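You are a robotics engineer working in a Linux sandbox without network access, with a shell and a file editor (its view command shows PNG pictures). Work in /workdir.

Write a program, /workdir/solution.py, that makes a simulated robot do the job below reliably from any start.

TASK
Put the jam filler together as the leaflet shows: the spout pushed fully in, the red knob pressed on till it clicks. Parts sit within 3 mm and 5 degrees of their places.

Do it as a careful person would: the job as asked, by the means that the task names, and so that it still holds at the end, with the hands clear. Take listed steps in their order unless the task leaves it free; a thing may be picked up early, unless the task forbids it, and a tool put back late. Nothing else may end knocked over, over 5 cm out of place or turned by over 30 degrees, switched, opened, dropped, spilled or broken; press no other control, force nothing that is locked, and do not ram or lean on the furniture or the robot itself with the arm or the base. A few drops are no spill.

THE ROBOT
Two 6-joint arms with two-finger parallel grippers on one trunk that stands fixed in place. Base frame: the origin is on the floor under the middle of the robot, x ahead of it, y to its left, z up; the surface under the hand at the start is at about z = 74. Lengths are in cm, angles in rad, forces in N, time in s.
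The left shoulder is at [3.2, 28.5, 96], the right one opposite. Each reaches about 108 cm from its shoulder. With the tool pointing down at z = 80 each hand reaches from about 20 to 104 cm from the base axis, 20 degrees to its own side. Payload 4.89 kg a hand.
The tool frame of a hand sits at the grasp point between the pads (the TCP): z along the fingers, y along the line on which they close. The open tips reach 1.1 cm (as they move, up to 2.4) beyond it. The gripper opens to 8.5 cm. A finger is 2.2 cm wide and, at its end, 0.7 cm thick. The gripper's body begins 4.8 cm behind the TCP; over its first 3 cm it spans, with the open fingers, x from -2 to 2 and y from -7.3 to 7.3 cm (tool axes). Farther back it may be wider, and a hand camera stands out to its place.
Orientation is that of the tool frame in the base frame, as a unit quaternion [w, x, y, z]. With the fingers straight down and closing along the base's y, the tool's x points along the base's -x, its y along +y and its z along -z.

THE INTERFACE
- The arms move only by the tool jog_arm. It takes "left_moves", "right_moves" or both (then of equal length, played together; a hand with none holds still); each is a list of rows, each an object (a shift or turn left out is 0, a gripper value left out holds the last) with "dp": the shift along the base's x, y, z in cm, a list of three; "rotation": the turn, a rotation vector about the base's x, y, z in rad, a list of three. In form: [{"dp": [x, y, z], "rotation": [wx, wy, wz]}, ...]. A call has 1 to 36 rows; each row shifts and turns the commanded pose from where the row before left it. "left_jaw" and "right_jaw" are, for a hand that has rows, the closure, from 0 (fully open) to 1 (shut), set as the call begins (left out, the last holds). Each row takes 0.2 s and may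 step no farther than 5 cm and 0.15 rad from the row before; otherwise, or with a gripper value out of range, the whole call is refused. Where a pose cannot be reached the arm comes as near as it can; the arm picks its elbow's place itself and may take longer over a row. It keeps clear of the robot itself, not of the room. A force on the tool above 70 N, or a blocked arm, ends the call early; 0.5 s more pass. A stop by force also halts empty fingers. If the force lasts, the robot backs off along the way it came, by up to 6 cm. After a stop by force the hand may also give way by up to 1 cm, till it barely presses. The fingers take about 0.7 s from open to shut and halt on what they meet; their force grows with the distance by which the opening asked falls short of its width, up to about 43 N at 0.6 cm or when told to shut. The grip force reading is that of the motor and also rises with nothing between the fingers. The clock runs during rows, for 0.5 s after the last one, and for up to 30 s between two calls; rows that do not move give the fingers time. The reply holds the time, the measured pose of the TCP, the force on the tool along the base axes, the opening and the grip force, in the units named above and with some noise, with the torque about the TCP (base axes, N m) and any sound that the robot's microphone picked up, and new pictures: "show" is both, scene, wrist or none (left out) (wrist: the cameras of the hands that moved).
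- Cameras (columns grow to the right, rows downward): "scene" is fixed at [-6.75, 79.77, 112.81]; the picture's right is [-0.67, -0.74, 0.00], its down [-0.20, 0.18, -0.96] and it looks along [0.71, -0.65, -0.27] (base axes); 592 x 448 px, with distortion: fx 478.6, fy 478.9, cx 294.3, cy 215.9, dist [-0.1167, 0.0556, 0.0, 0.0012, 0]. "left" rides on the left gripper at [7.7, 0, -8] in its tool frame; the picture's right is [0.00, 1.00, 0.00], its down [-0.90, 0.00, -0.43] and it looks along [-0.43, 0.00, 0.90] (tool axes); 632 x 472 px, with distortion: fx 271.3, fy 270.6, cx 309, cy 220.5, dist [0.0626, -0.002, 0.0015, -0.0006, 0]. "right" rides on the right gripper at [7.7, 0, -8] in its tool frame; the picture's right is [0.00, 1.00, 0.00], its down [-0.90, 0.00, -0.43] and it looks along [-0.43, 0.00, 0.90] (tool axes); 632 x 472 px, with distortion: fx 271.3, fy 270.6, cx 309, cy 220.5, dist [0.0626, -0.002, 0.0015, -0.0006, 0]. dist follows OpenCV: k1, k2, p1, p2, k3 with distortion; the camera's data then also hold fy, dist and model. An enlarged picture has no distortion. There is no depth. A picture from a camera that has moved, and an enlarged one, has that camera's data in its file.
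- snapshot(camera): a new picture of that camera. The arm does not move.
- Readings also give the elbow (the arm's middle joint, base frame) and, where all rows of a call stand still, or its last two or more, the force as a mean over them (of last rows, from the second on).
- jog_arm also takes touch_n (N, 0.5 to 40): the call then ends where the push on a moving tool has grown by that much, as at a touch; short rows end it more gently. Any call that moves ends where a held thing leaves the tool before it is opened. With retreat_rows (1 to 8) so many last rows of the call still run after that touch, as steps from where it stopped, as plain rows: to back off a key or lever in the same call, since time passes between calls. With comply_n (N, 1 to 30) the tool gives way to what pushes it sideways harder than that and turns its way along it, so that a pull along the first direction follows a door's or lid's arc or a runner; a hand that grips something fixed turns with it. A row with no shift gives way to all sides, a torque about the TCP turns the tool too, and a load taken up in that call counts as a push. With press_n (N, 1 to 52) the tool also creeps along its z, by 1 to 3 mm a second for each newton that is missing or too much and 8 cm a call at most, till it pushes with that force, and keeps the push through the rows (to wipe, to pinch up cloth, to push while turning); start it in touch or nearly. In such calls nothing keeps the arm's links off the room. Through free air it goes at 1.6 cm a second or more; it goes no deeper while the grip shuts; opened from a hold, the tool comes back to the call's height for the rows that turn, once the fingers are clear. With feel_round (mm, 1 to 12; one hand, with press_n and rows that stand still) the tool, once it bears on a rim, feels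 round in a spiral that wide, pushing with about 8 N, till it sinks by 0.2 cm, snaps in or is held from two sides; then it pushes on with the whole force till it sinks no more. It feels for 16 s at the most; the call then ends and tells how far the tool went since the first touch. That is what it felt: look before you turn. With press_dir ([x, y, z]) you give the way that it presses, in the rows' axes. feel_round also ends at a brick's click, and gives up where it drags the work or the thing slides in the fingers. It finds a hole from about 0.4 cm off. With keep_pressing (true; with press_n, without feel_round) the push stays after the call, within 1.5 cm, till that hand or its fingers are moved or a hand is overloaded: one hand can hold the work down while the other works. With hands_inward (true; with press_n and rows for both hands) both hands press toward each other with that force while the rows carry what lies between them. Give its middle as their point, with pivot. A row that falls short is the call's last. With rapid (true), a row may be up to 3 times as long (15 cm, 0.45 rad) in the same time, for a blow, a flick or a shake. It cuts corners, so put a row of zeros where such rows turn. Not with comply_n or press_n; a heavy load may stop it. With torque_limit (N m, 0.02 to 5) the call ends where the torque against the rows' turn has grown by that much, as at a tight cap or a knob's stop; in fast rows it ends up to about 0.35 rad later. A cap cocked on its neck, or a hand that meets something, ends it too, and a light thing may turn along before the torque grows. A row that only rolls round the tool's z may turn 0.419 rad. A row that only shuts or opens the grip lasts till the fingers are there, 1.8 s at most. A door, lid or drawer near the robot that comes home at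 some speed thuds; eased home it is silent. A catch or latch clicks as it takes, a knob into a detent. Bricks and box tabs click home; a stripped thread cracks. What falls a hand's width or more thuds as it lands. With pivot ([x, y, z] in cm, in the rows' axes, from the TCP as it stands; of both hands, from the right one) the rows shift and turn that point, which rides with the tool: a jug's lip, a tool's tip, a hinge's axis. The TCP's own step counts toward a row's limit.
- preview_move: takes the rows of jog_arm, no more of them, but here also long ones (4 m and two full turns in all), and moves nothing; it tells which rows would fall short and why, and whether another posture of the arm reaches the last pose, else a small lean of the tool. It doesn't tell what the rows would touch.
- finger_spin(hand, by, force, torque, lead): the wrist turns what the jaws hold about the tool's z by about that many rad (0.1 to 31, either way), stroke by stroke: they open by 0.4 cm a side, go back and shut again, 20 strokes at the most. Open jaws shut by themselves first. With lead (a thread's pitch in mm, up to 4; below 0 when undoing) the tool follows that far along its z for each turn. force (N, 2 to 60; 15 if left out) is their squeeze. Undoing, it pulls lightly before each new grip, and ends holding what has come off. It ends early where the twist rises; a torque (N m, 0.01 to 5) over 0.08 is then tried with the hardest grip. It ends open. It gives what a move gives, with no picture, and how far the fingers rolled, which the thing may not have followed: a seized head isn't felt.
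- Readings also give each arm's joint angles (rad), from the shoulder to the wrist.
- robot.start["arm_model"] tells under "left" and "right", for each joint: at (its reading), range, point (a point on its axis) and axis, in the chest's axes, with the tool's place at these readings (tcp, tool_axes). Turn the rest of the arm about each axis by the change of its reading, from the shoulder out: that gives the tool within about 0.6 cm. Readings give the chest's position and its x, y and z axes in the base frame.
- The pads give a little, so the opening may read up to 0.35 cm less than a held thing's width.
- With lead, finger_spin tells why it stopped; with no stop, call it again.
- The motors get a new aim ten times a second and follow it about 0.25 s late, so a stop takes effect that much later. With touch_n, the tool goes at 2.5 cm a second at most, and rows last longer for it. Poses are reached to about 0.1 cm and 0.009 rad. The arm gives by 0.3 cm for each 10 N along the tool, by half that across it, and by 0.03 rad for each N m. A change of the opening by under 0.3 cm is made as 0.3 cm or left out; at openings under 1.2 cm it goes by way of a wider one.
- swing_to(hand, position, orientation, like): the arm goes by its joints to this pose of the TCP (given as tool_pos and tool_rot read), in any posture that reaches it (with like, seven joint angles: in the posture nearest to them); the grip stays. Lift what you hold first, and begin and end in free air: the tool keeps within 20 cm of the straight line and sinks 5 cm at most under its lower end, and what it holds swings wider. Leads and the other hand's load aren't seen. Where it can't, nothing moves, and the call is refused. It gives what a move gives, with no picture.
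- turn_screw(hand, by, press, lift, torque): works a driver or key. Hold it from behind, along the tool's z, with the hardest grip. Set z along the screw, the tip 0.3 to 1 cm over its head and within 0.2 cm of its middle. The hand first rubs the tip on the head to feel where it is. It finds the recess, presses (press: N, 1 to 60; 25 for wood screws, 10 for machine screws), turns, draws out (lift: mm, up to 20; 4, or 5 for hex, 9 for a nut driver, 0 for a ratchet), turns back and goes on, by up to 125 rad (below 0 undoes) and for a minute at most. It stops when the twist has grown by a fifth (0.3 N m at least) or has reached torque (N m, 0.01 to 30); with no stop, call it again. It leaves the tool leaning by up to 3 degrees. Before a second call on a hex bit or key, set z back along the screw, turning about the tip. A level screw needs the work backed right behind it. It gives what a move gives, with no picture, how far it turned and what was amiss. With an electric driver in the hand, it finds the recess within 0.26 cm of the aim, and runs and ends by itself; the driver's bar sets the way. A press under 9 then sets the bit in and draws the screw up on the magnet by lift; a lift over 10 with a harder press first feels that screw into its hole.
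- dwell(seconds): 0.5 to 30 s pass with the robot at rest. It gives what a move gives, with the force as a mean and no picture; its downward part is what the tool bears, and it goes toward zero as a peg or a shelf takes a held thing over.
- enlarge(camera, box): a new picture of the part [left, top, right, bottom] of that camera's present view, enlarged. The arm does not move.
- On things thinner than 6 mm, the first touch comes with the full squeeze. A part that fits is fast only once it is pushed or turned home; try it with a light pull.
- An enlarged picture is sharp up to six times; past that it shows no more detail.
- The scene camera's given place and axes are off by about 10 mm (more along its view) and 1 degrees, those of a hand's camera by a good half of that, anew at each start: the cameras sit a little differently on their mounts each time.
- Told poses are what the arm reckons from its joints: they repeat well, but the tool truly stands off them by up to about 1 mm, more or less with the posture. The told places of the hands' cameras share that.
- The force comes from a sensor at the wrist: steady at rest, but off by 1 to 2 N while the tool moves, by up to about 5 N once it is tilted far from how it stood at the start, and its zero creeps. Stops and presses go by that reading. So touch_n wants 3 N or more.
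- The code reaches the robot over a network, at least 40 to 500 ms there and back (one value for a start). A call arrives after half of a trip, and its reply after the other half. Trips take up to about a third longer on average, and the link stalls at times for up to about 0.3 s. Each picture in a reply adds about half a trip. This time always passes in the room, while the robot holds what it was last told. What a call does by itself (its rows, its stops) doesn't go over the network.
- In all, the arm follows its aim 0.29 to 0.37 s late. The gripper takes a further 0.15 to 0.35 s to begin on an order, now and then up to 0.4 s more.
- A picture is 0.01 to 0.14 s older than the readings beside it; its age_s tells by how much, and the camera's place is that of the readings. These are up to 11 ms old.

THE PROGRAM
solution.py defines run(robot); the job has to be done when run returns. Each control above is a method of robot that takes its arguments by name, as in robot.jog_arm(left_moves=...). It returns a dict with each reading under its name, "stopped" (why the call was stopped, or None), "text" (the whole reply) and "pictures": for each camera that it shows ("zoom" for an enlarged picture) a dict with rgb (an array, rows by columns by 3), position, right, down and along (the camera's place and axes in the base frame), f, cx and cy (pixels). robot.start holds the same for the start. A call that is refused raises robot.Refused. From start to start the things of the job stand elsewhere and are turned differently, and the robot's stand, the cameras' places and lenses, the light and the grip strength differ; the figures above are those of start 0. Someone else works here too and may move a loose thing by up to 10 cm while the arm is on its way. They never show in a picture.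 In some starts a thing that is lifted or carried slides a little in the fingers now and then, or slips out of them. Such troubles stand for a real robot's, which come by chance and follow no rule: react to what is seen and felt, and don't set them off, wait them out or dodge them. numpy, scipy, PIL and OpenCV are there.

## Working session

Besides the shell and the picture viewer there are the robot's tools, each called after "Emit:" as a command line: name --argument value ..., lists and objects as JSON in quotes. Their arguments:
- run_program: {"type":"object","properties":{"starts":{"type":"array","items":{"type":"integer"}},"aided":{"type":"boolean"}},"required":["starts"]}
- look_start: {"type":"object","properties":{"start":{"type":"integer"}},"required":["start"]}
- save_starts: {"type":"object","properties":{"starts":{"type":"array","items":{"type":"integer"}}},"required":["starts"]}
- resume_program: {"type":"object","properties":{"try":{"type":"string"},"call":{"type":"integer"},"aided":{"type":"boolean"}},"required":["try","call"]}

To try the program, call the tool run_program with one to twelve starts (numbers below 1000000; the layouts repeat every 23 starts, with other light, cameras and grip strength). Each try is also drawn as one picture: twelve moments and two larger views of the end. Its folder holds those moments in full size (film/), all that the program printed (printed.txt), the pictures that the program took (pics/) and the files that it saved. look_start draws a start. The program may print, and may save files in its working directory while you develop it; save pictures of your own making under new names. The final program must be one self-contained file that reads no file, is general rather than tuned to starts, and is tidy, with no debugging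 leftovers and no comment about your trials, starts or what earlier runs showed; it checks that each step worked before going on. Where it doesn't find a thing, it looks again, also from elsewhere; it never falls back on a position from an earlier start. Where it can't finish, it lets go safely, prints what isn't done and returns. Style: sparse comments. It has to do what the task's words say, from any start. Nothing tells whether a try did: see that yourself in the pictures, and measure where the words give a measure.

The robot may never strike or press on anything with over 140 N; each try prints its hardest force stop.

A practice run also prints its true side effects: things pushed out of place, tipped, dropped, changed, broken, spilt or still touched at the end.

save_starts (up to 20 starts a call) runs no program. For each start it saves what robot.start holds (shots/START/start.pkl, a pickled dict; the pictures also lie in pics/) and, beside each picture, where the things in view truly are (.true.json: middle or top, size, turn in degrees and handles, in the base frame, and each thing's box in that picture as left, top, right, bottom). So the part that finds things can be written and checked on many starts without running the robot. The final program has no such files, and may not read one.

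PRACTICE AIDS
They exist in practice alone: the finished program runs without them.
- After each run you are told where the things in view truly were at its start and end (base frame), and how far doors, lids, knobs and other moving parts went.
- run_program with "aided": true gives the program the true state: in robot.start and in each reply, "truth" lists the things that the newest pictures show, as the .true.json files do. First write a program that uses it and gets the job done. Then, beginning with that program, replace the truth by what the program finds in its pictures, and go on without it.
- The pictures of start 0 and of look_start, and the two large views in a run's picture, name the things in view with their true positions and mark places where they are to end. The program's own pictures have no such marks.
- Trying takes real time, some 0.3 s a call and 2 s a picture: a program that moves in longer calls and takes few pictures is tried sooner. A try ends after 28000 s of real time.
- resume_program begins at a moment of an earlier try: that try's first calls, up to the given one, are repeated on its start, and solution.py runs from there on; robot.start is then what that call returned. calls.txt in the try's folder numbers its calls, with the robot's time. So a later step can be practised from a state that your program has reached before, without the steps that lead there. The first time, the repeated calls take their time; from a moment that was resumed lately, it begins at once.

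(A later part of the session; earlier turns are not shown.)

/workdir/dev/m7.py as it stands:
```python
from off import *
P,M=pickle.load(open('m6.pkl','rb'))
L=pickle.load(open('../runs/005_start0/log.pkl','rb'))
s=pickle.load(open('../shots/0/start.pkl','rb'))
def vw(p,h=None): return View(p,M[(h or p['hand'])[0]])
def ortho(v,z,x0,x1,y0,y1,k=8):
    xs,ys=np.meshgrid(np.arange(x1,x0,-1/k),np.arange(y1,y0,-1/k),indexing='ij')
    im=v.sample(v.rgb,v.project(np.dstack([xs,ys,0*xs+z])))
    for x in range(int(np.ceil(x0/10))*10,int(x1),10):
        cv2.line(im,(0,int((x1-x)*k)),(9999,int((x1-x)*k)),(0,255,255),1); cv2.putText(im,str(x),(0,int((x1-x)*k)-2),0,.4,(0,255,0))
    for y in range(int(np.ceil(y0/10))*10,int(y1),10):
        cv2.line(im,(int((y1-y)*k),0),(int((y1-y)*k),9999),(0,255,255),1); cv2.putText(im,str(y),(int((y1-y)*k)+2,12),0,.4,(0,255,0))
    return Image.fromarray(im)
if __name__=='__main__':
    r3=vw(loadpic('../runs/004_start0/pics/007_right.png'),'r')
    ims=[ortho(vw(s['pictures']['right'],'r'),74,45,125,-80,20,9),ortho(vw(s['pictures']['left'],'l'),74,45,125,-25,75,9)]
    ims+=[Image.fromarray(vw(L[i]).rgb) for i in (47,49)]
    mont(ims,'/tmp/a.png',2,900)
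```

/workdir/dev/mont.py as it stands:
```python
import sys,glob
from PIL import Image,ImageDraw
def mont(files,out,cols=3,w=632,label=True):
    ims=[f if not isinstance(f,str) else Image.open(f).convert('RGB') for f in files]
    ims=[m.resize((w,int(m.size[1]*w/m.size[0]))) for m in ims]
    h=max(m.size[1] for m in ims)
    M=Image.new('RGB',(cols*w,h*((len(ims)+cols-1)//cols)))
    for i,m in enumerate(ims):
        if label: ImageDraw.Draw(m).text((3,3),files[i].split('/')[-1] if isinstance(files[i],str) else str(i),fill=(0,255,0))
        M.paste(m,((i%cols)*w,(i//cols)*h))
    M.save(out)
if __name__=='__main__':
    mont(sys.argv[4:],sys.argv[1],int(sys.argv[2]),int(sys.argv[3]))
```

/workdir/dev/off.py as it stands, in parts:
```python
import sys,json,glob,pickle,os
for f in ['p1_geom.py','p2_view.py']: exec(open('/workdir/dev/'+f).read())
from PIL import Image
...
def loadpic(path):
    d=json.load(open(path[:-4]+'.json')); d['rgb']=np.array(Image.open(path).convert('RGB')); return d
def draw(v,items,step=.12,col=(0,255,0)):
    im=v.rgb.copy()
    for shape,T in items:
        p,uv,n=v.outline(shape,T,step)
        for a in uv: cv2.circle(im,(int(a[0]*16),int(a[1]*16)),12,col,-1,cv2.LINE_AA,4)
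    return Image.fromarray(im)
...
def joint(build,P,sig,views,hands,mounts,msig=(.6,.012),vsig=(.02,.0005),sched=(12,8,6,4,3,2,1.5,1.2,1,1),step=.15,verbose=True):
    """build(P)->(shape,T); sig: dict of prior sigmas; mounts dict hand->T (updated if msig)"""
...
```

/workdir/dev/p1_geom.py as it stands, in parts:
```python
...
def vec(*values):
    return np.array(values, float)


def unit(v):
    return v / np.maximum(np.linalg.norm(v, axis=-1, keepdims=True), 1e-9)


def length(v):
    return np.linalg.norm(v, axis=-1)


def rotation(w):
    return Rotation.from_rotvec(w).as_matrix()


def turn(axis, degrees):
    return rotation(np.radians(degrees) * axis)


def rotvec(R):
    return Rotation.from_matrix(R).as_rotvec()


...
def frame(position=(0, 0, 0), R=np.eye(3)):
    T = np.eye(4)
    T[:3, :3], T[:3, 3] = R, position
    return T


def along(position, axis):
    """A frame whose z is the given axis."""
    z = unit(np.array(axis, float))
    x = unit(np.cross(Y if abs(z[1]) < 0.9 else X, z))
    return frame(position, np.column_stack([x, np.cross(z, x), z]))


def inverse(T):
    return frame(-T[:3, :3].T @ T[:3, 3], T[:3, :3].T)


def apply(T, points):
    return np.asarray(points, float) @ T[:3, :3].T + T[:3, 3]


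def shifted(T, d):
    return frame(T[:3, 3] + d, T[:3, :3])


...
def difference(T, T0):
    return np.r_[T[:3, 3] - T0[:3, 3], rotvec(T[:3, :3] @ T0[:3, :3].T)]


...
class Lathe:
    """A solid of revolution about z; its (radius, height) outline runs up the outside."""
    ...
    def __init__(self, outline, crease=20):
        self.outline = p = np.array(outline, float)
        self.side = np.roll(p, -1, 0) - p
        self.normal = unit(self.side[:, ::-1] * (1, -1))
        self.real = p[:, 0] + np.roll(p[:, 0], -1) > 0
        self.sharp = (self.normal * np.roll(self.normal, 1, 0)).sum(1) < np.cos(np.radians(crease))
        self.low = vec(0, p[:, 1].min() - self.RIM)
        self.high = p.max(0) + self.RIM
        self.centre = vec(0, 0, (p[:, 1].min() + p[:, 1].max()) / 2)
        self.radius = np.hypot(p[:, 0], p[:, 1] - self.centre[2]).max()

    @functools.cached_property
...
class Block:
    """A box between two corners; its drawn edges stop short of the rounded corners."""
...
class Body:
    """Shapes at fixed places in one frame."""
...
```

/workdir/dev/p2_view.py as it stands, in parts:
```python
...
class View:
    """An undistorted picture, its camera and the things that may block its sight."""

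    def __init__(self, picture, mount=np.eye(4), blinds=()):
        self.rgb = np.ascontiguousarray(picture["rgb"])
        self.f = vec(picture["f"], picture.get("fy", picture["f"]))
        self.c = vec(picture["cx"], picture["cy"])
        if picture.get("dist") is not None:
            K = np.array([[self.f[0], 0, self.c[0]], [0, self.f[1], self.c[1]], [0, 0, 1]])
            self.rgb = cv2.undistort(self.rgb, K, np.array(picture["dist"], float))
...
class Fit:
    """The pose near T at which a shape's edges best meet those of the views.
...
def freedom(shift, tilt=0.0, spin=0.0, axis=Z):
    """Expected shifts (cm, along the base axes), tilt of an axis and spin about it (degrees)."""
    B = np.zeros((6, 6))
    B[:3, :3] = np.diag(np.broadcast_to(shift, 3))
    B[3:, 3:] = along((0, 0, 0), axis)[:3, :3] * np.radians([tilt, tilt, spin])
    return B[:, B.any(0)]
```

View /tmp/a.png

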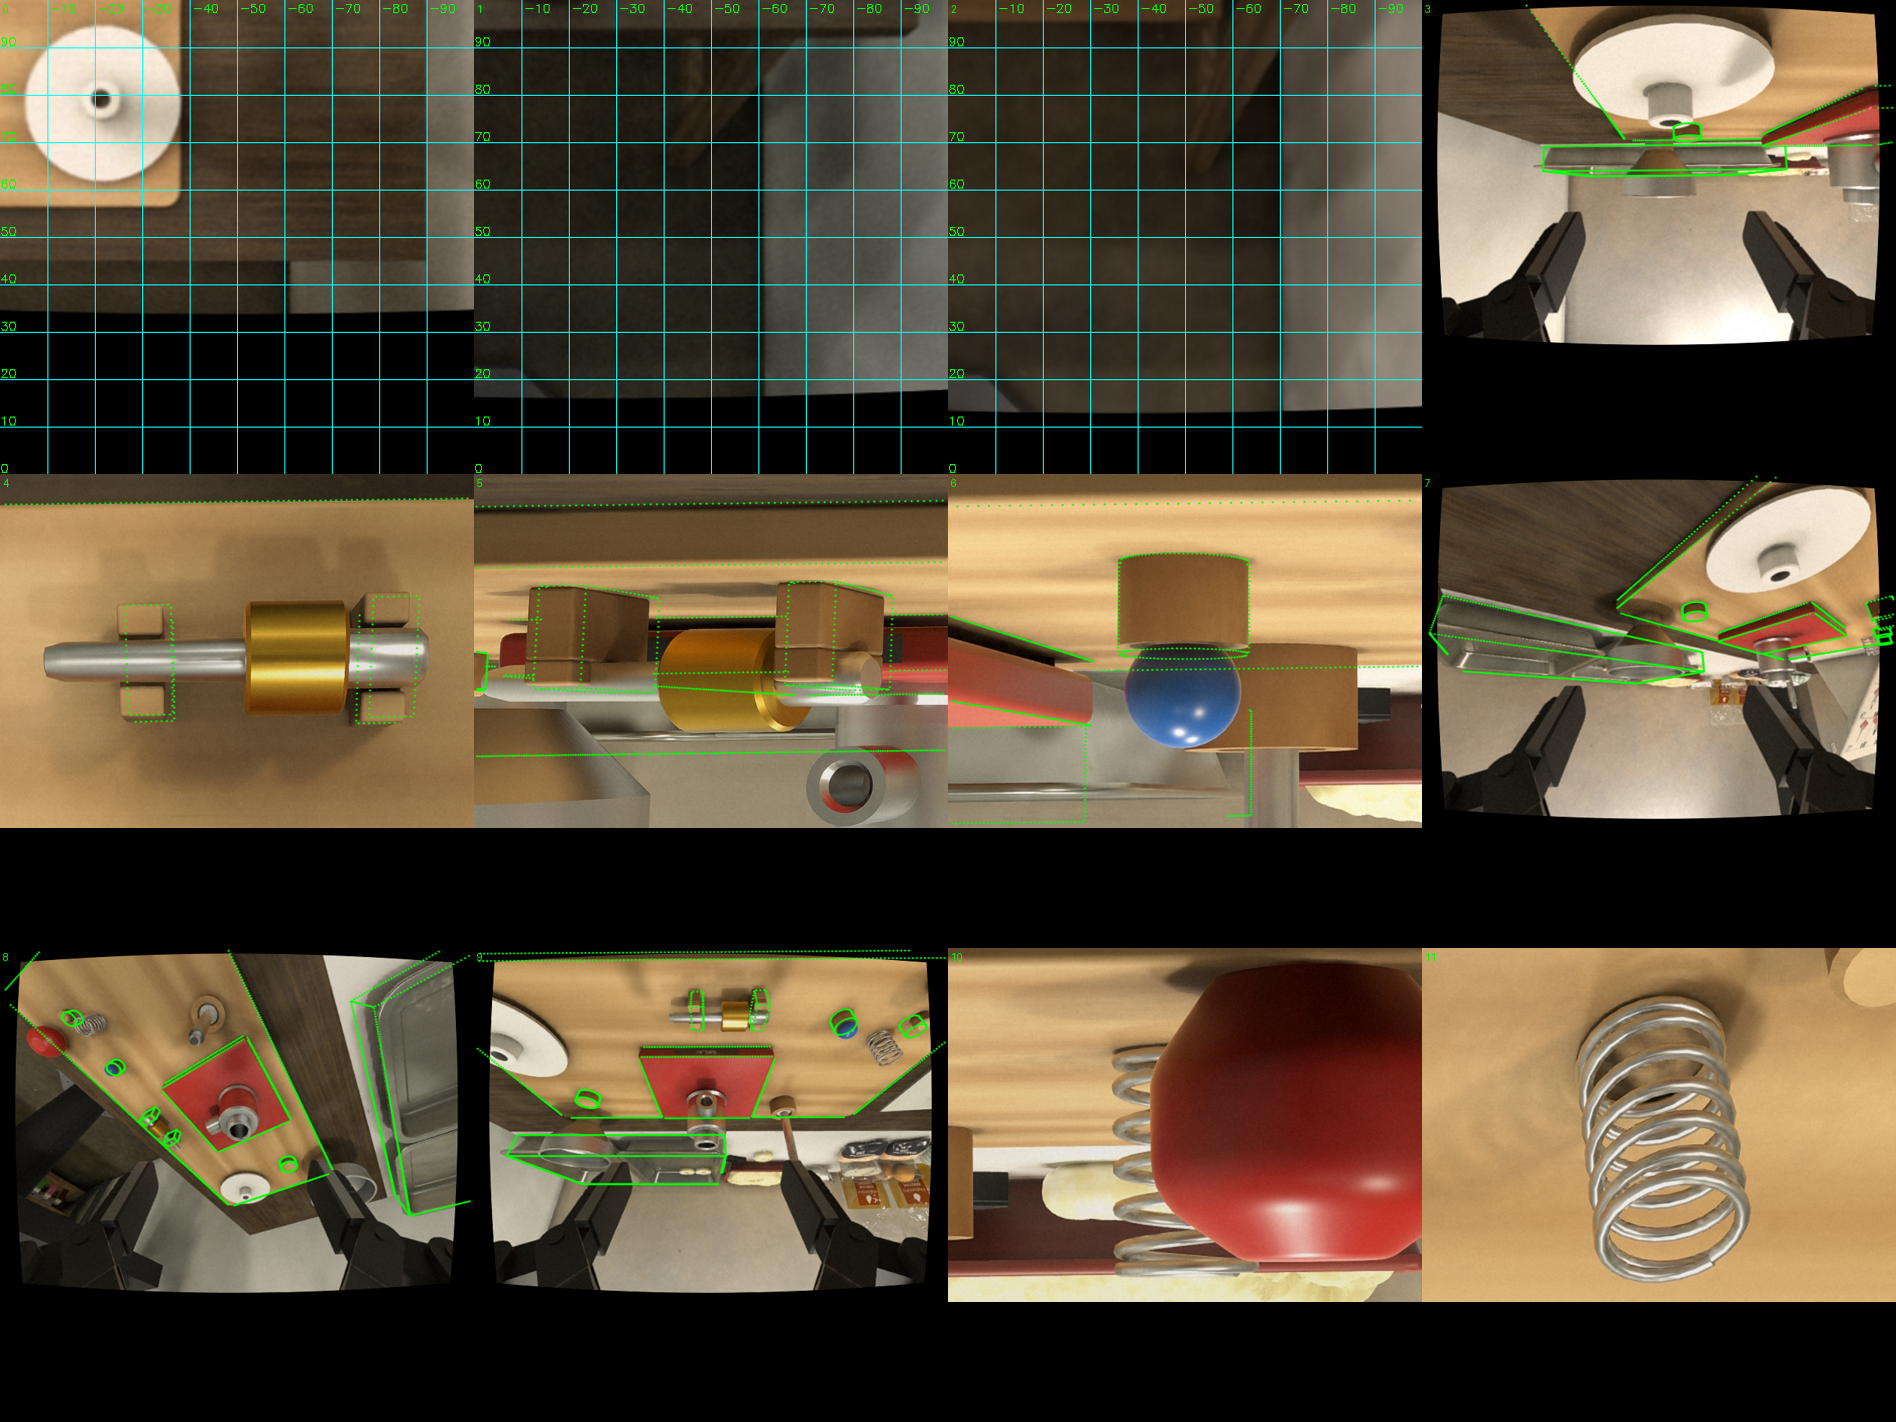

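```bash
cd /workdir/dev
cat >> p1_geom.py <<'E'


class Coil:
    """A helical wire along z whose ends are closed."""

    def __init__(self, radius, wire, height, turns, dead):
        self.r, self.wire, self.turns, self.dead = radius, wire, turns, dead
        self.rise = height - 2 * wire
        self.centre, self.radius = vec(0, 0, height / 2), np.hypot(radius + wire, height / 2)
        self.spacing = 2.6 * self.radius

    def height(self, turns):
        return self.wire + self.rise * np.clip((turns - self.dead) / (self.turns - 2 * self.dead), 0, 1)

    def distance(self, p):
        turns = np.arctan2(p[..., 1], p[..., 0])[..., None] / (2 * np.pi) + np.arange(int(self.turns) + 2)
        gap = np.abs(p[..., 2:] - self.height(turns)) + 9 * ((turns < 0) | (turns > self.turns))
        return np.hypot(np.hypot(p[..., 0], p[..., 1]) - self.r, gap.min(-1)) - self.wire

    def edges(self, eye, step):
        turns = np.arange(0, self.turns, step / (2 * np.pi * self.r))
        a = 2 * np.pi * turns
        line = np.column_stack([self.r * np.cos(a), self.r * np.sin(a), self.height(turns)])
        ahead = np.column_stack([self.r * np.cos(a + 0.01), self.r * np.sin(a + 0.01),
                                 self.height(turns + 0.005 / np.pi)])
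        tangents = unit(ahead - line)
        side = self.wire * unit(np.cross(tangents, eye - line))
        return np.vstack([line + side, line - side]), np.vstack([tangents, tangents])
E
cat > m9.py <<'E'
from m7 import *
from scipy.spatial.transform import Rotation
A=[]
for i in range(40):
    s=pickle.load(open(f'../shots/{i}/start.pkl','rb'))
    for h in ('left','right'):
        q=s[h+'_tool_rot']; T=frame(s[h+'_tool_pos'],Rotation.from_quat(q[1:]+q[:1]).as_matrix()); p=s['pictures'][h]
        A.append([*apply(inverse(T),p['position']),*(p['along']@T[:3,:3]),p['f'],p['cx'],p['cy'],*p['rgb'].shape[:2],s[h+'_opening']])
A=np.array(A); print(A.min(0),A.max(0),sep='\n')
V=[vw(p) for p in L if p['tag']=='spring'][:3]+[vw(loadpic('../runs/004_start0/pics/035_zoom.png'),'l')]
best=[]
for turns in (5.5,6,6.5,7):
  for dead in (.25,.5,.75):
    c=Coil(.97,.08,3.2,turns,dead)
    for sp in range(0,360,90):
        f=Fit(c,frame((66.4,12.2,75.2),turn(Z,sp+50)),V,freedom((.1,.1,.05),0,25)); best.append((f.score,turns,dead,np.degrees(rotvec(f.T[:3,:3])[2]),f.T))
best.sort(key=lambda b:-b[0]); print([np.round(b[:4],2).tolist() for b in best[:5]])
_,turns,dead,sp,T=best[0]
P=dict(r=.97,w=.08,H=3.2,turns=turns,dead=dead,sp=sp,x=T[0,3],y=T[1,3],z=T[2,3])
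build=lambda p:(Coil(p['r'],p['w'],p['H'],p['turns'],p['dead']),frame((p['x'],p['y'],p['z']),turn(Z,p['sp'])))
P,_=joint(build,P,dict(r=.03,w=.02,H=.05,turns=.1,dead=.1,sp=10,x=.1,y=.1,z=.1),V,['l']*4,M,msig=(0,0),sched=(3,2,1.5,1,1))
ims=[draw(v,[build(P)],.08) for v in V[::3]]
def leaflet(p):
    return Body((Block((0,-21,0),(p['t'],21,p['L'])),frame((p['x0'],0,p['z0']),turn(Y,p['a']))),Block((-9.65,-21,0),(9.65,21,.3)))
s=pickle.load(open('../shots/0/start.pkl','rb'))
V=[vw(s['pictures']['left'],'l'),vw(L[32]),vw(L[9]),vw(L[3])]
P=dict(t=.3,L=30.5,x0=-9.65,z0=.3,a=31,x=71.7,y=45.4,yaw=7)
build=lambda p:(leaflet(p),frame((p['x'],p['y'],74),turn(Z,p['yaw'])))
ims+=[draw(v,[build(P)],.3) for v in V[:1]]
ims.append(draw(View(s['pictures']['scene']),[build(P)],.3))
s=pickle.load(open('../shots/4/start.pkl','rb'))
ims.append(draw(View(s['pictures']['scene']),[build({**P,'x':80.5,'y':46.1,'yaw':1})],.3))
s=pickle.load(open('../shots/8/start.pkl','rb'))
ims.append(draw(View(s['pictures']['left']),[build({**P,'x':83.2,'y':45.7,'yaw':0})],.3))
mont(ims,'/tmp/a.png',3,560)
E
time python3 m9.py
```

```text
[  7.58        -0.13133909  -8.04558785  -0.43220409  -0.00234719   0.90178704 271.3        309.         220.5        472.         632.           8.5       ]
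[  8.09568382   0.13548377  -7.83382432  -0.42769149   0.00271039   0.90395864 271.3        309.         220.5        472.         632.           8.53      ]
[[0.13, 7.0, 0.75, 34.77], [0.12, 6.5, 0.5, 126.78], [0.12, 7.0, 0.75, 121.18], [0.12, 6.0, 0.25, -145.52], [0.11, 7.0, 0.5, 39.84]]
score 0.452 {'r': 0.966, 'w': 0.062, 'H': 3.151, 'turns': 6.907, 'dead': 0.847, 'sp': 35.314, 'x': 66.424, 'y': 12.189, 'z': 75.158}
real	0m9.665s
user	0m12.755s
sys	0m1.957s
```

View /tmp/a.png

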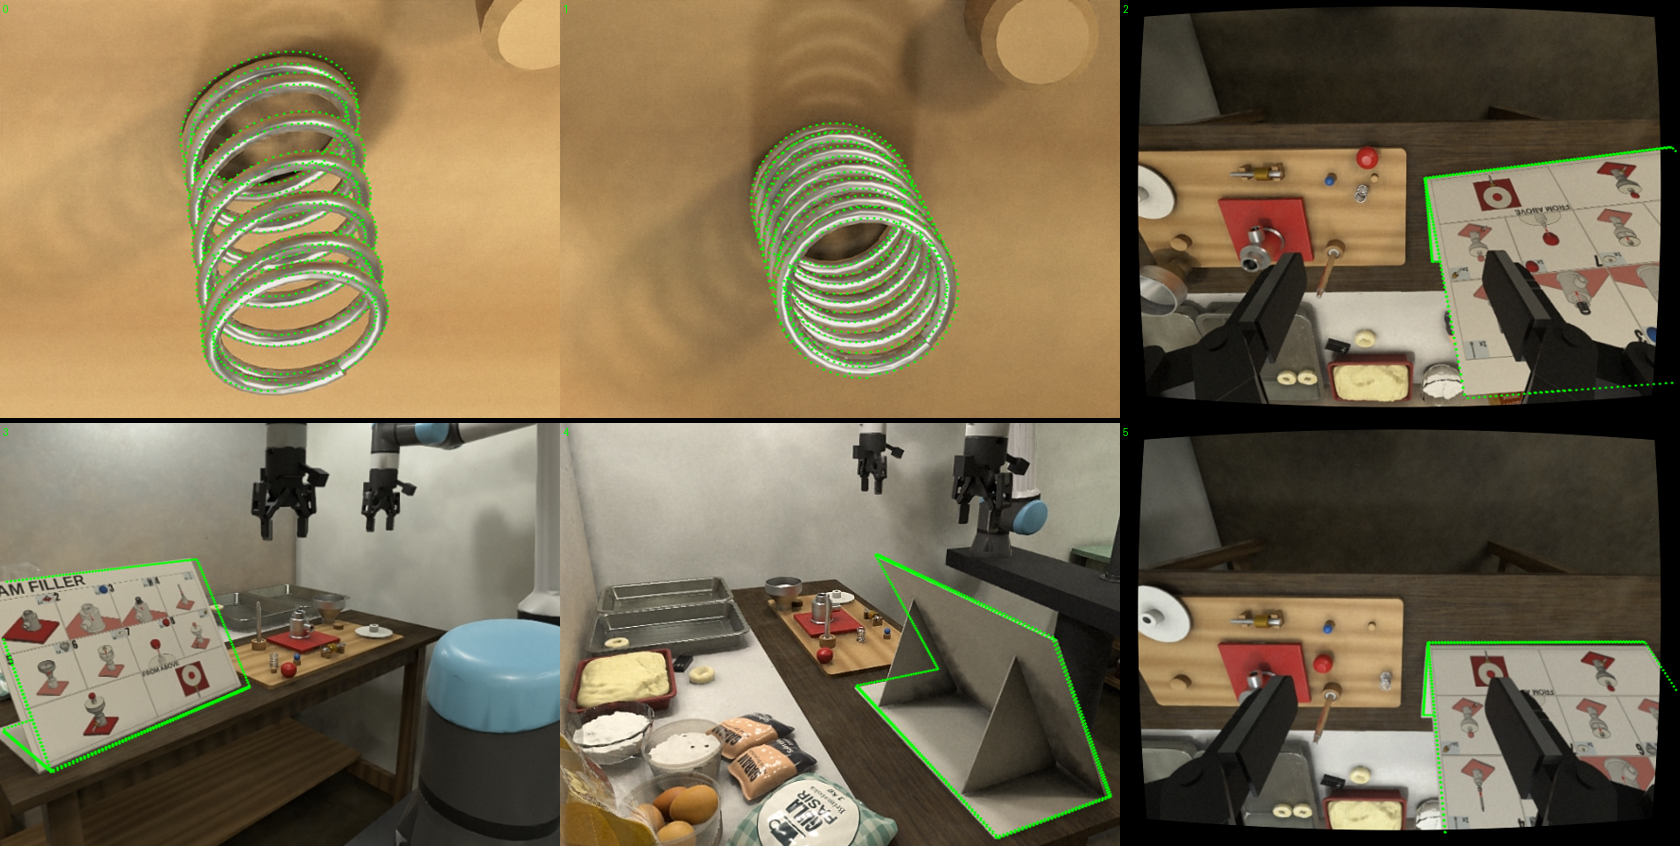

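```bash
cd /workdir/dev; cat > p3_things.py <<'E'


# ---------------------------------------------------------------- the things of the job

def cylinder(radius, low, high):
    return Lathe([(0, low), (radius, low), (radius, high), (0, high)])


# Parts have z along their axis, from the end that is fitted first; the ball has its middle at 0.
SHAPES = {
    "ball": Lathe([(0.8 * np.sin(a) * (a < 3.1), -0.8 * np.cos(a)) for a in np.linspace(0, np.pi, 19)]),
    "spring": Lathe([(0.85, 0), (1.05, 0), (1.05, 3.2), (0.85, 3.2)]),
    "plunger": Lathe([(0, 0), (0.9, 0), (1.03, 0.15), (1.03, 2), (0.6, 2), (0.6, 11.4), (0.4, 11.4),
                      (0.4, 12.48), (0.28, 12.6), (0, 12.6)]),
    "hopper": Lathe([(1.65, 0), (2.06, 0), (2.06, 1.8), (5.12, 5.5), (5.12, 8), (4.84, 8), (4.84, 5.5),
                     (1.65, 1.75)]),
    "cover": Lathe([(0.65, 0), (4.6, 0), (4.6, 0.7), (5.3, 0.7), (5.3, 1), (1.3, 1), (1.3, 2.7), (1.2, 2.8),
                    (0.65, 2.8)]),
    "knob": Lathe([(0.55, 0), (1.09, 0), (1.52, 0.6), (1.8, 1.12), (1.8, 2.1), (1.6, 2.53), (0.82, 3.1),
                   (0, 3.1), (0, 1.3), (0.42, 1.3), (0.42, 0.15)], crease=44),
    "spout": Lathe([(0, 0), (0.45, 0), (0.6, 0.17), (0.6, 1.8), (1.05, 1.8), (1.15, 1.9), (1.15, 3.9),
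                    (1.05, 4), (0.42, 4), (0.42, 7.9), (0.3, 8.4), (0, 8.4)]),
}
LOOKS = {**SHAPES, "spring": Coil(0.97, 0.075, 3.2, 7, 0.85)}

# The pump's and the board's frames lie on the board's top, on the pump's axis; the port faces -x.
PORT = along((0, 0, 4.7), -X)
BARREL = Body(
    Lathe([(0, 1.5), (2.9, 1.5), (2.9, 1.88), (2.6, 2.2), (2.6, 6.8), (2.4, 7), (1.6, 7), (1.6, 8.45),
           (1.45, 8.6), (1.25, 8.6), (1.1, 8.45), (1.1, 3.3), (0, 3.3)]),
    (Lathe([(0, 2), (1.2, 2), (1.2, 4.67), (0.8, 4.67), (0.62, 4.48), (0.62, 2.7), (0, 2.7)]), PORT))
PUMP = Body(*BARREL.shapes, Block((-8.5, -7.5, 0.3), (5.5, 7.5, 1.45), 0.4))
BOARD = Body(
    Block((-17, -26, -1.2), (8, 26, 0), 1.0),
    (cylinder(1.5, 0, 1.3), frame((1, -18, 0))),
    (cylinder(0.75, 0, 1.3), frame((-11.5, 20, 0))),
    (cylinder(0.9, 0, 1.2), frame((-12, 13, 0))),
    (Lathe([(1.2, 0), (1.9, 0), (1.9, 2.2), (1.2, 2.2)]), frame((3, 12, 0))),
    Block((-14.75, 3.95, 0), (-12.25, 4.85, 2.15)),
    Block((-14.7, -1.45, 0), (-12.3, -0.55, 2.15)))
TABLE = Block((-21, -44, -40), (90, 110, -1.2))
TRAYS = Block((18.3, -47, -2), (60, 4.5, 3.4))
SURROUNDS = Body(TABLE, TRAYS, Block((23, 4.5, -2), (60, 110, 7)), Block((-150, -80, -80), (90, -54.5, 150)))
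LEAFLET = Body((Block((0, -21, 0), (0.3, 21, 30.4)), frame((-9.65, 0, 0.3), turn(Y, 30.5))),
               Block((-9.65, -21, 0), (9.65, 21, 0.3)))
LEAFLET_SOLID = Body(*LEAFLET.shapes, Block((-3, -16, 0), (9.6, 16, 11)), Block((1, -16, 11), (6.5, 16, 20)))


def clearance(obstacles, points, radii=0.0, enough=3.0):
    """The least gap between the obstacles and each row of spheres, up to enough."""
    flat = points.reshape(-1, 3)
    radii = np.broadcast_to(radii, points.shape[:-1]).ravel()
    gap = np.full(len(flat), enough)
    low, high = flat - radii[:, None] - enough, flat + radii[:, None] + enough
    for body, T in obstacles:
        for shape, place in getattr(body, "shapes", [(body, np.eye(4))]):
            place = T @ place
            centre, half = apply(place, shape.centre), np.abs(place[:3, :3]) @ shape.half
            near = np.flatnonzero(low[:, 2] < centre[2] + half[2])
            near = near[((low[near] < centre + half) & (high[near] > centre - half)).all(1)]
            if len(near):
                gap[near] = np.minimum(gap[near], shape.distance(apply(inverse(place), flat[near])) - radii[near])
    return gap.reshape(points.shape[:-1]).min(-1)
E
python3 - <<'E'
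s=open('/workdir/dev/p1_geom.py').read()
s=s.replace("""        self.radius = np.hypot(p[:, 0], p[:, 1] - self.centre[2]).max()
""","""        self.half = vec(p[:, 0].max(), p[:, 0].max(), np.ptp(p[:, 1]) / 2)
        self.radius = np.hypot(p[:, 0], p[:, 1] - self.centre[2]).max()
""")
s=s.replace("""    def edges(self, eye, step):
        found = []
        for k, u, v in""","""    def grid(self, step, inset=0.0):
        reach = np.maximum(self.half - inset, 0)
        axes = [np.linspace(-r, r, 1 + int(np.ceil(2 * r / step - 0.1))) for r in reach]
        return self.centre + np.array(list(itertools.product(*axes)))

    def edges(self, eye, step):
        found = []
        for k, u, v in""")
s=s.replace("""def shifted(T, d):
    return frame(T[:3, 3] + d, T[:3, :3])
""","""def carry(frames, points):
    \"\"\"The points as placed by each of several frames.\"\"\"
    return points @ frames[:, :3, :3].transpose(0, 2, 1) + frames[:, None, :3, 3]


def shifted(T, d):
    T = np.array(T)
    T[..., :3, 3] += d
    return T
""")
open('/workdir/dev/p1_geom.py','w').write(s)
s=open('/workdir/dev/p2_view.py').read()
s=s.replace('''"""An undistorted picture, its camera''','''"""An enlarged picture, its camera''')
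open('/workdir/dev/p2_view.py','w').write(s)
E
cat > p4_robot.py <<'E'


# ---------------------------------------------------------------- the robot's shape and joints

DOWN = np.diag([-1.0, 1, -1])
WIDE = 8.52
CAMERA = frame((8.2, 0, -9.6), turn(Y, -25.4))
HAND_CENTRES = np.array([(0, 0, -0.5), (0, 3.5, -4), (0, -3.5, -4), (0, 3, -8.5), (0, -3, -8.5), (8.2, 0, -9.6),
                         (-4, 0, -10), (0, 0, -13), (0, 0, -17)])
HAND_RADII = vec(3.2, 4, 4, 4.3, 4.3, 2.8, 3, 4.3, 4.3)


def fingertip(opening):
    """How far the fingertips reach beyond the TCP."""
    return np.sqrt(5.75 ** 2 - (opening / 2 - 0.56) ** 2) - 3.3


def link(a, b, thickness, width):
    a, b = vec(0, *a), vec(0, *b)
    z = unit(b - a)
    box = Block((-width / 2, -thickness / 2, -0.4), (width / 2, thickness / 2, length(b - a) + 0.4))
    return box, frame(a, np.column_stack([X, np.cross(z, X), z]))


@functools.lru_cache(None)
def gripper(opening):
    """The gripper's body in the tool frame, and spheres that fill it."""
    y, tip = opening / 2, fingertip(opening)
    swing = 0.7 - np.arcsin((y - 0.56) / 5.75)
    knee = (3.06 + 3.21 * np.cos(swing - 0.19), -8.35 + 3.21 * np.sin(swing - 0.19))
    pad = Block((-1.1, y, tip - 3.85), (1.1, y + 0.72, tip))
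    finger = [(Block((-0.75, y + 0.7, tip - 3.9), (0.75, y + 1.42, tip - 0.6)), np.eye(4)),
              link((y + 0.9, tip - 4.3), (y + 2.77, tip - 5.1), 1.4, 2.8),
              link((y + 0.76, tip - 4.6), (1.32, -7.75), 1.3, 3.9),
              link((y + 2.77, tip - 5.1), knee, 1.3, 2.0)]
    other = frame(R=turn(Z, 180))
    boxes = finger + [(box, other @ T) for box, T in finger] + [
        (Block((-1.7, -2.0, -8), (1.7, 2.0, -5)), np.eye(4)),
        (Block((-2, -4.2, -10.8), (2, 4.2, -6.8)), np.eye(4)),
        (Block((-5.7, -1.5, -12.2), (-3.2, 1.5, -8.2)), np.eye(4)),
        (Block((-1.5, -1.6, -1.5), (1.5, 1.6, 1.5)), CAMERA)]
    spheres = [(pad.grid(0.72), 0.0), (apply(other, pad.grid(0.72)), 0.0), (vec(5.5, 0, -11.4)[None], 1.4),
               (np.outer(np.arange(-13, -29, -2.5), Z), 4.5)]
    for box, T in boxes:
        r = box.half.min()
        spheres.append((apply(T, box.grid(1.5 * r, 0.8 * r)), 1.15 * r))
    body = Body((pad, np.eye(4)), (pad, other), *boxes[:-1])
    return body, np.vstack([p for p, _ in spheres]), np.concatenate([np.full(len(p), r) for p, r in spheres])


class Arm:
    """Kinematics with the elbow up and the wrist unflipped; the left arm mirrors the right."""
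    UPPER, FORE, ASIDE, WRIST, TOOL = 42.5, 39.2, 12.7, 10.0, 24.2
    LOW = vec(-1.0, -1.0, 0.22, -1.0, 0.2, -2.95)
    HIGH = vec(1.6, 1.8, 2.7, 4.6, 2.8, 2.95)
    LEVER = vec(85, 85, 55, 28, 25, 9)
    RADII = np.r_[np.full(7, 6.8), np.full(9, 5.4), np.full(5, 5.0)]

    def __init__(self, side, start):
        self.mirror = vec(1, -1, 1) if side == "left" else vec(1, 1, 1)
        self.base = np.add(start["chest position"], start["arm_model"][side]["point"][0])

    def joints(self, T):
        """The joint angles for each tool pose, and whether they are in range."""
        x, z = T[:, :3, 0] * self.mirror, T[:, :3, 2] * self.mirror
        centre = (T[:, :3, 3] - self.base) * self.mirror - self.TOOL * z
        pan = np.arctan2(centre[:, 1], centre[:, 0]) - np.arcsin(np.minimum(self.ASIDE / length(centre[:, :2]), 1))
        ahead = np.column_stack([np.cos(pan), np.sin(pan), 0 * pan])
        bend = np.arccos(np.clip((z * np.cross(Z, ahead)).sum(1), -1, 1))
        pitch = np.arctan2((z * ahead).sum(1), -z[:, 2])
        u = -np.cos(pitch)[:, None] * ahead - np.sin(pitch)[:, None] * Z
        wrist = centre + self.WRIST * u
        r, h = (wrist * ahead).sum(1), wrist[:, 2]
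        cosine = (r * r + h * h - self.UPPER ** 2 - self.FORE ** 2) / (2 * self.UPPER * self.FORE)
        elbow = np.arccos(np.clip(cosine, -1, 1))
        lift = np.arctan2(r, h) - np.arctan2(self.FORE * np.sin(elbow), self.UPPER + self.FORE * np.cos(elbow))
        roll = np.arctan2((x * np.cross(z, u)).sum(1), (x * u).sum(1))
        q = np.column_stack([pan, lift, elbow, lift + elbow + pitch, bend, roll])
        return q, ((q > self.LOW) & (q < self.HIGH)).all(1)

    def place(self, q):
        """The tool poses for rows of joint angles, and the centres of spheres along the links."""
        pan, lift, elbow, nod, bend, roll = q.T[:, :, None]
        ahead = np.cos(pan) * X + np.sin(pan) * Y
        aside = np.cross(Z, ahead)
        pitch = nod - lift - elbow
        knee = self.UPPER * (np.sin(lift) * ahead + np.cos(lift) * Z)
        wrist = knee + self.FORE * (np.sin(lift + elbow) * ahead + np.cos(lift + elbow) * Z)
        u = -np.cos(pitch) * ahead - np.sin(pitch) * Z
        z = np.cos(bend) * aside + np.sin(bend) * (np.sin(pitch) * ahead - np.cos(pitch) * Z)
        x = np.cos(roll) * u + np.sin(roll) * np.cross(z, u)
        corner = wrist + self.ASIDE * aside
        T = np.tile(np.eye(4), (len(q), 1, 1))
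        T[:, :3, 0], T[:, :3, 2] = x * self.mirror, z * self.mirror
        T[:, :3, 1] = np.cross(T[:, :3, 2], T[:, :3, 0])
        T[:, :3, 3] = (corner - self.WRIST * u + self.TOOL * z) * self.mirror + self.base
        links = [knee * k + 13.8 * aside for k in (0.4, 0.6, 0.8, 1)] + [knee + k * aside for k in (-1, 6, 16)]
        links += [knee + (wrist - knee) * k for k in np.linspace(0.15, 1, 8)] + [wrist - 2 * aside]
        links += [wrist + 4.5 * aside, wrist + 9 * aside, corner + 2 * u, corner - 2 * u, corner - 6 * u]
        return T, np.stack(links, 1) * self.mirror + self.base
E
sed -i "s/for f in \['p1_geom.py','p2_view.py'\]: exec(open('\/workdir\/dev\/'+f).read())/for f in sorted(glob.glob('\/workdir\/dev\/p[0-9]_*.py')): exec(compile(open(f).read(),f,'exec'))/" off.py
cat > t1.py <<'E'
from off import *
import re
s=pickle.load(open('../shots/0/start.pkl','rb'))
def chk(side,p,q,j):
    a=Arm(side,s); T=frame(p,Rotation.from_quat(q[1:]+q[:1]).as_matrix())
    qq,ok=a.joints(T[None]); j=np.delete(j,2)
    print(side,np.round(qq[0]-j,3),ok,np.round(difference(a.place(j[None])[0][0],T),3),np.abs(a.place(qq)[0][0]-T).max().round(6))
for i in (0,2,15):
    r=pickle.load(open(f'../shots/{i}/start.pkl','rb'))
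    for h in('left','right'): chk(h,r[h+'_tool_pos'],r[h+'_tool_rot'],r[h+'_joint angles'])
t=open('../runs/004_start0/printed.txt').read()
for p,q,j in zip(*[[eval(x) for x in re.findall('right_'+k+': (.*)',t)] for k in('tool_pos','tool_rot','joint angles')]): chk('right',p,q,j)
a=Arm('right',s); T=frame((69.43,-35.61,87.98),rotation(-vec(-.013,.0173,.0432))@turn(Z,40)@turn(Y,-45)@DOWN)
q,ok=a.joints(T[None]); print('blocked pose: lowest y of links',(a.place(q)[1][0][:,1]-a.RADII).round(1))
print(len(gripper(8.5)[1]))
E
python3 t1.py
```

```text
left [ 0.013  0.004 -0.003 -0.001  0.     0.012] [ True] [ 0.189  0.702  0.093 -0.001 -0.002  0.001] 0.0
right [ 0.011  0.003 -0.004 -0.001 -0.     0.011] [ True] [ 0.023 -0.688  0.001 -0.     0.     0.   ] 0.0
left [ 0.013  0.003 -0.003 -0.    -0.     0.013] [ True] [-0.012  0.761  0.019  0.     0.     0.   ] 0.0
right [ 0.013  0.004 -0.005 -0.001 -0.     0.013] [ True] [ 0.156 -0.675 -0.022 -0.    -0.     0.   ] 0.0
left [ 0.013  0.005 -0.005 -0.001 -0.     0.013] [ True] [ 0.161  0.676  0.033 -0.    -0.001  0.   ] 0.0
right [ 0.018  0.006 -0.003  0.002  0.002  0.02 ] [ True] [-0.153 -0.61   0.063  0.001 -0.001  0.002] 0.0
right [ 0.009  0.025 -0.051 -0.025 -0.003  0.007] [False] [ 0.167 -0.727  0.014 -0.001  0.    -0.001] 0.072099
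right [ 0.01   0.003 -0.005 -0.002 -0.     0.01 ] [ True] [ 0.25  -0.675 -0.006  0.    -0.     0.   ] 0.0
right [ 0.013  0.003 -0.005 -0.005  0.007  0.011] [ True] [ 0.294 -0.649  0.025  0.     0.    -0.   ] 0.0
right [ 0.012  0.003 -0.003  0.006  0.002  0.013] [ True] [ 0.044 -0.716 -0.003 -0.     0.     0.   ] 0.0
right [ 0.009  0.003 -0.004 -0.005 -0.001  0.008] [ True] [ 0.381 -0.631  0.081 -0.    -0.001 -0.001] 0.0
blocked pose: lowest y of links [-38.5 -39.8 -41.1 -42.4 -56.4 -49.8 -40.4 -55.  -55.8 -56.6 -57.4 -58.3 -59.1 -59.9 -60.7 -62.6 -56.  -51.8 -47.7 -48.9 -50.1]
424
```

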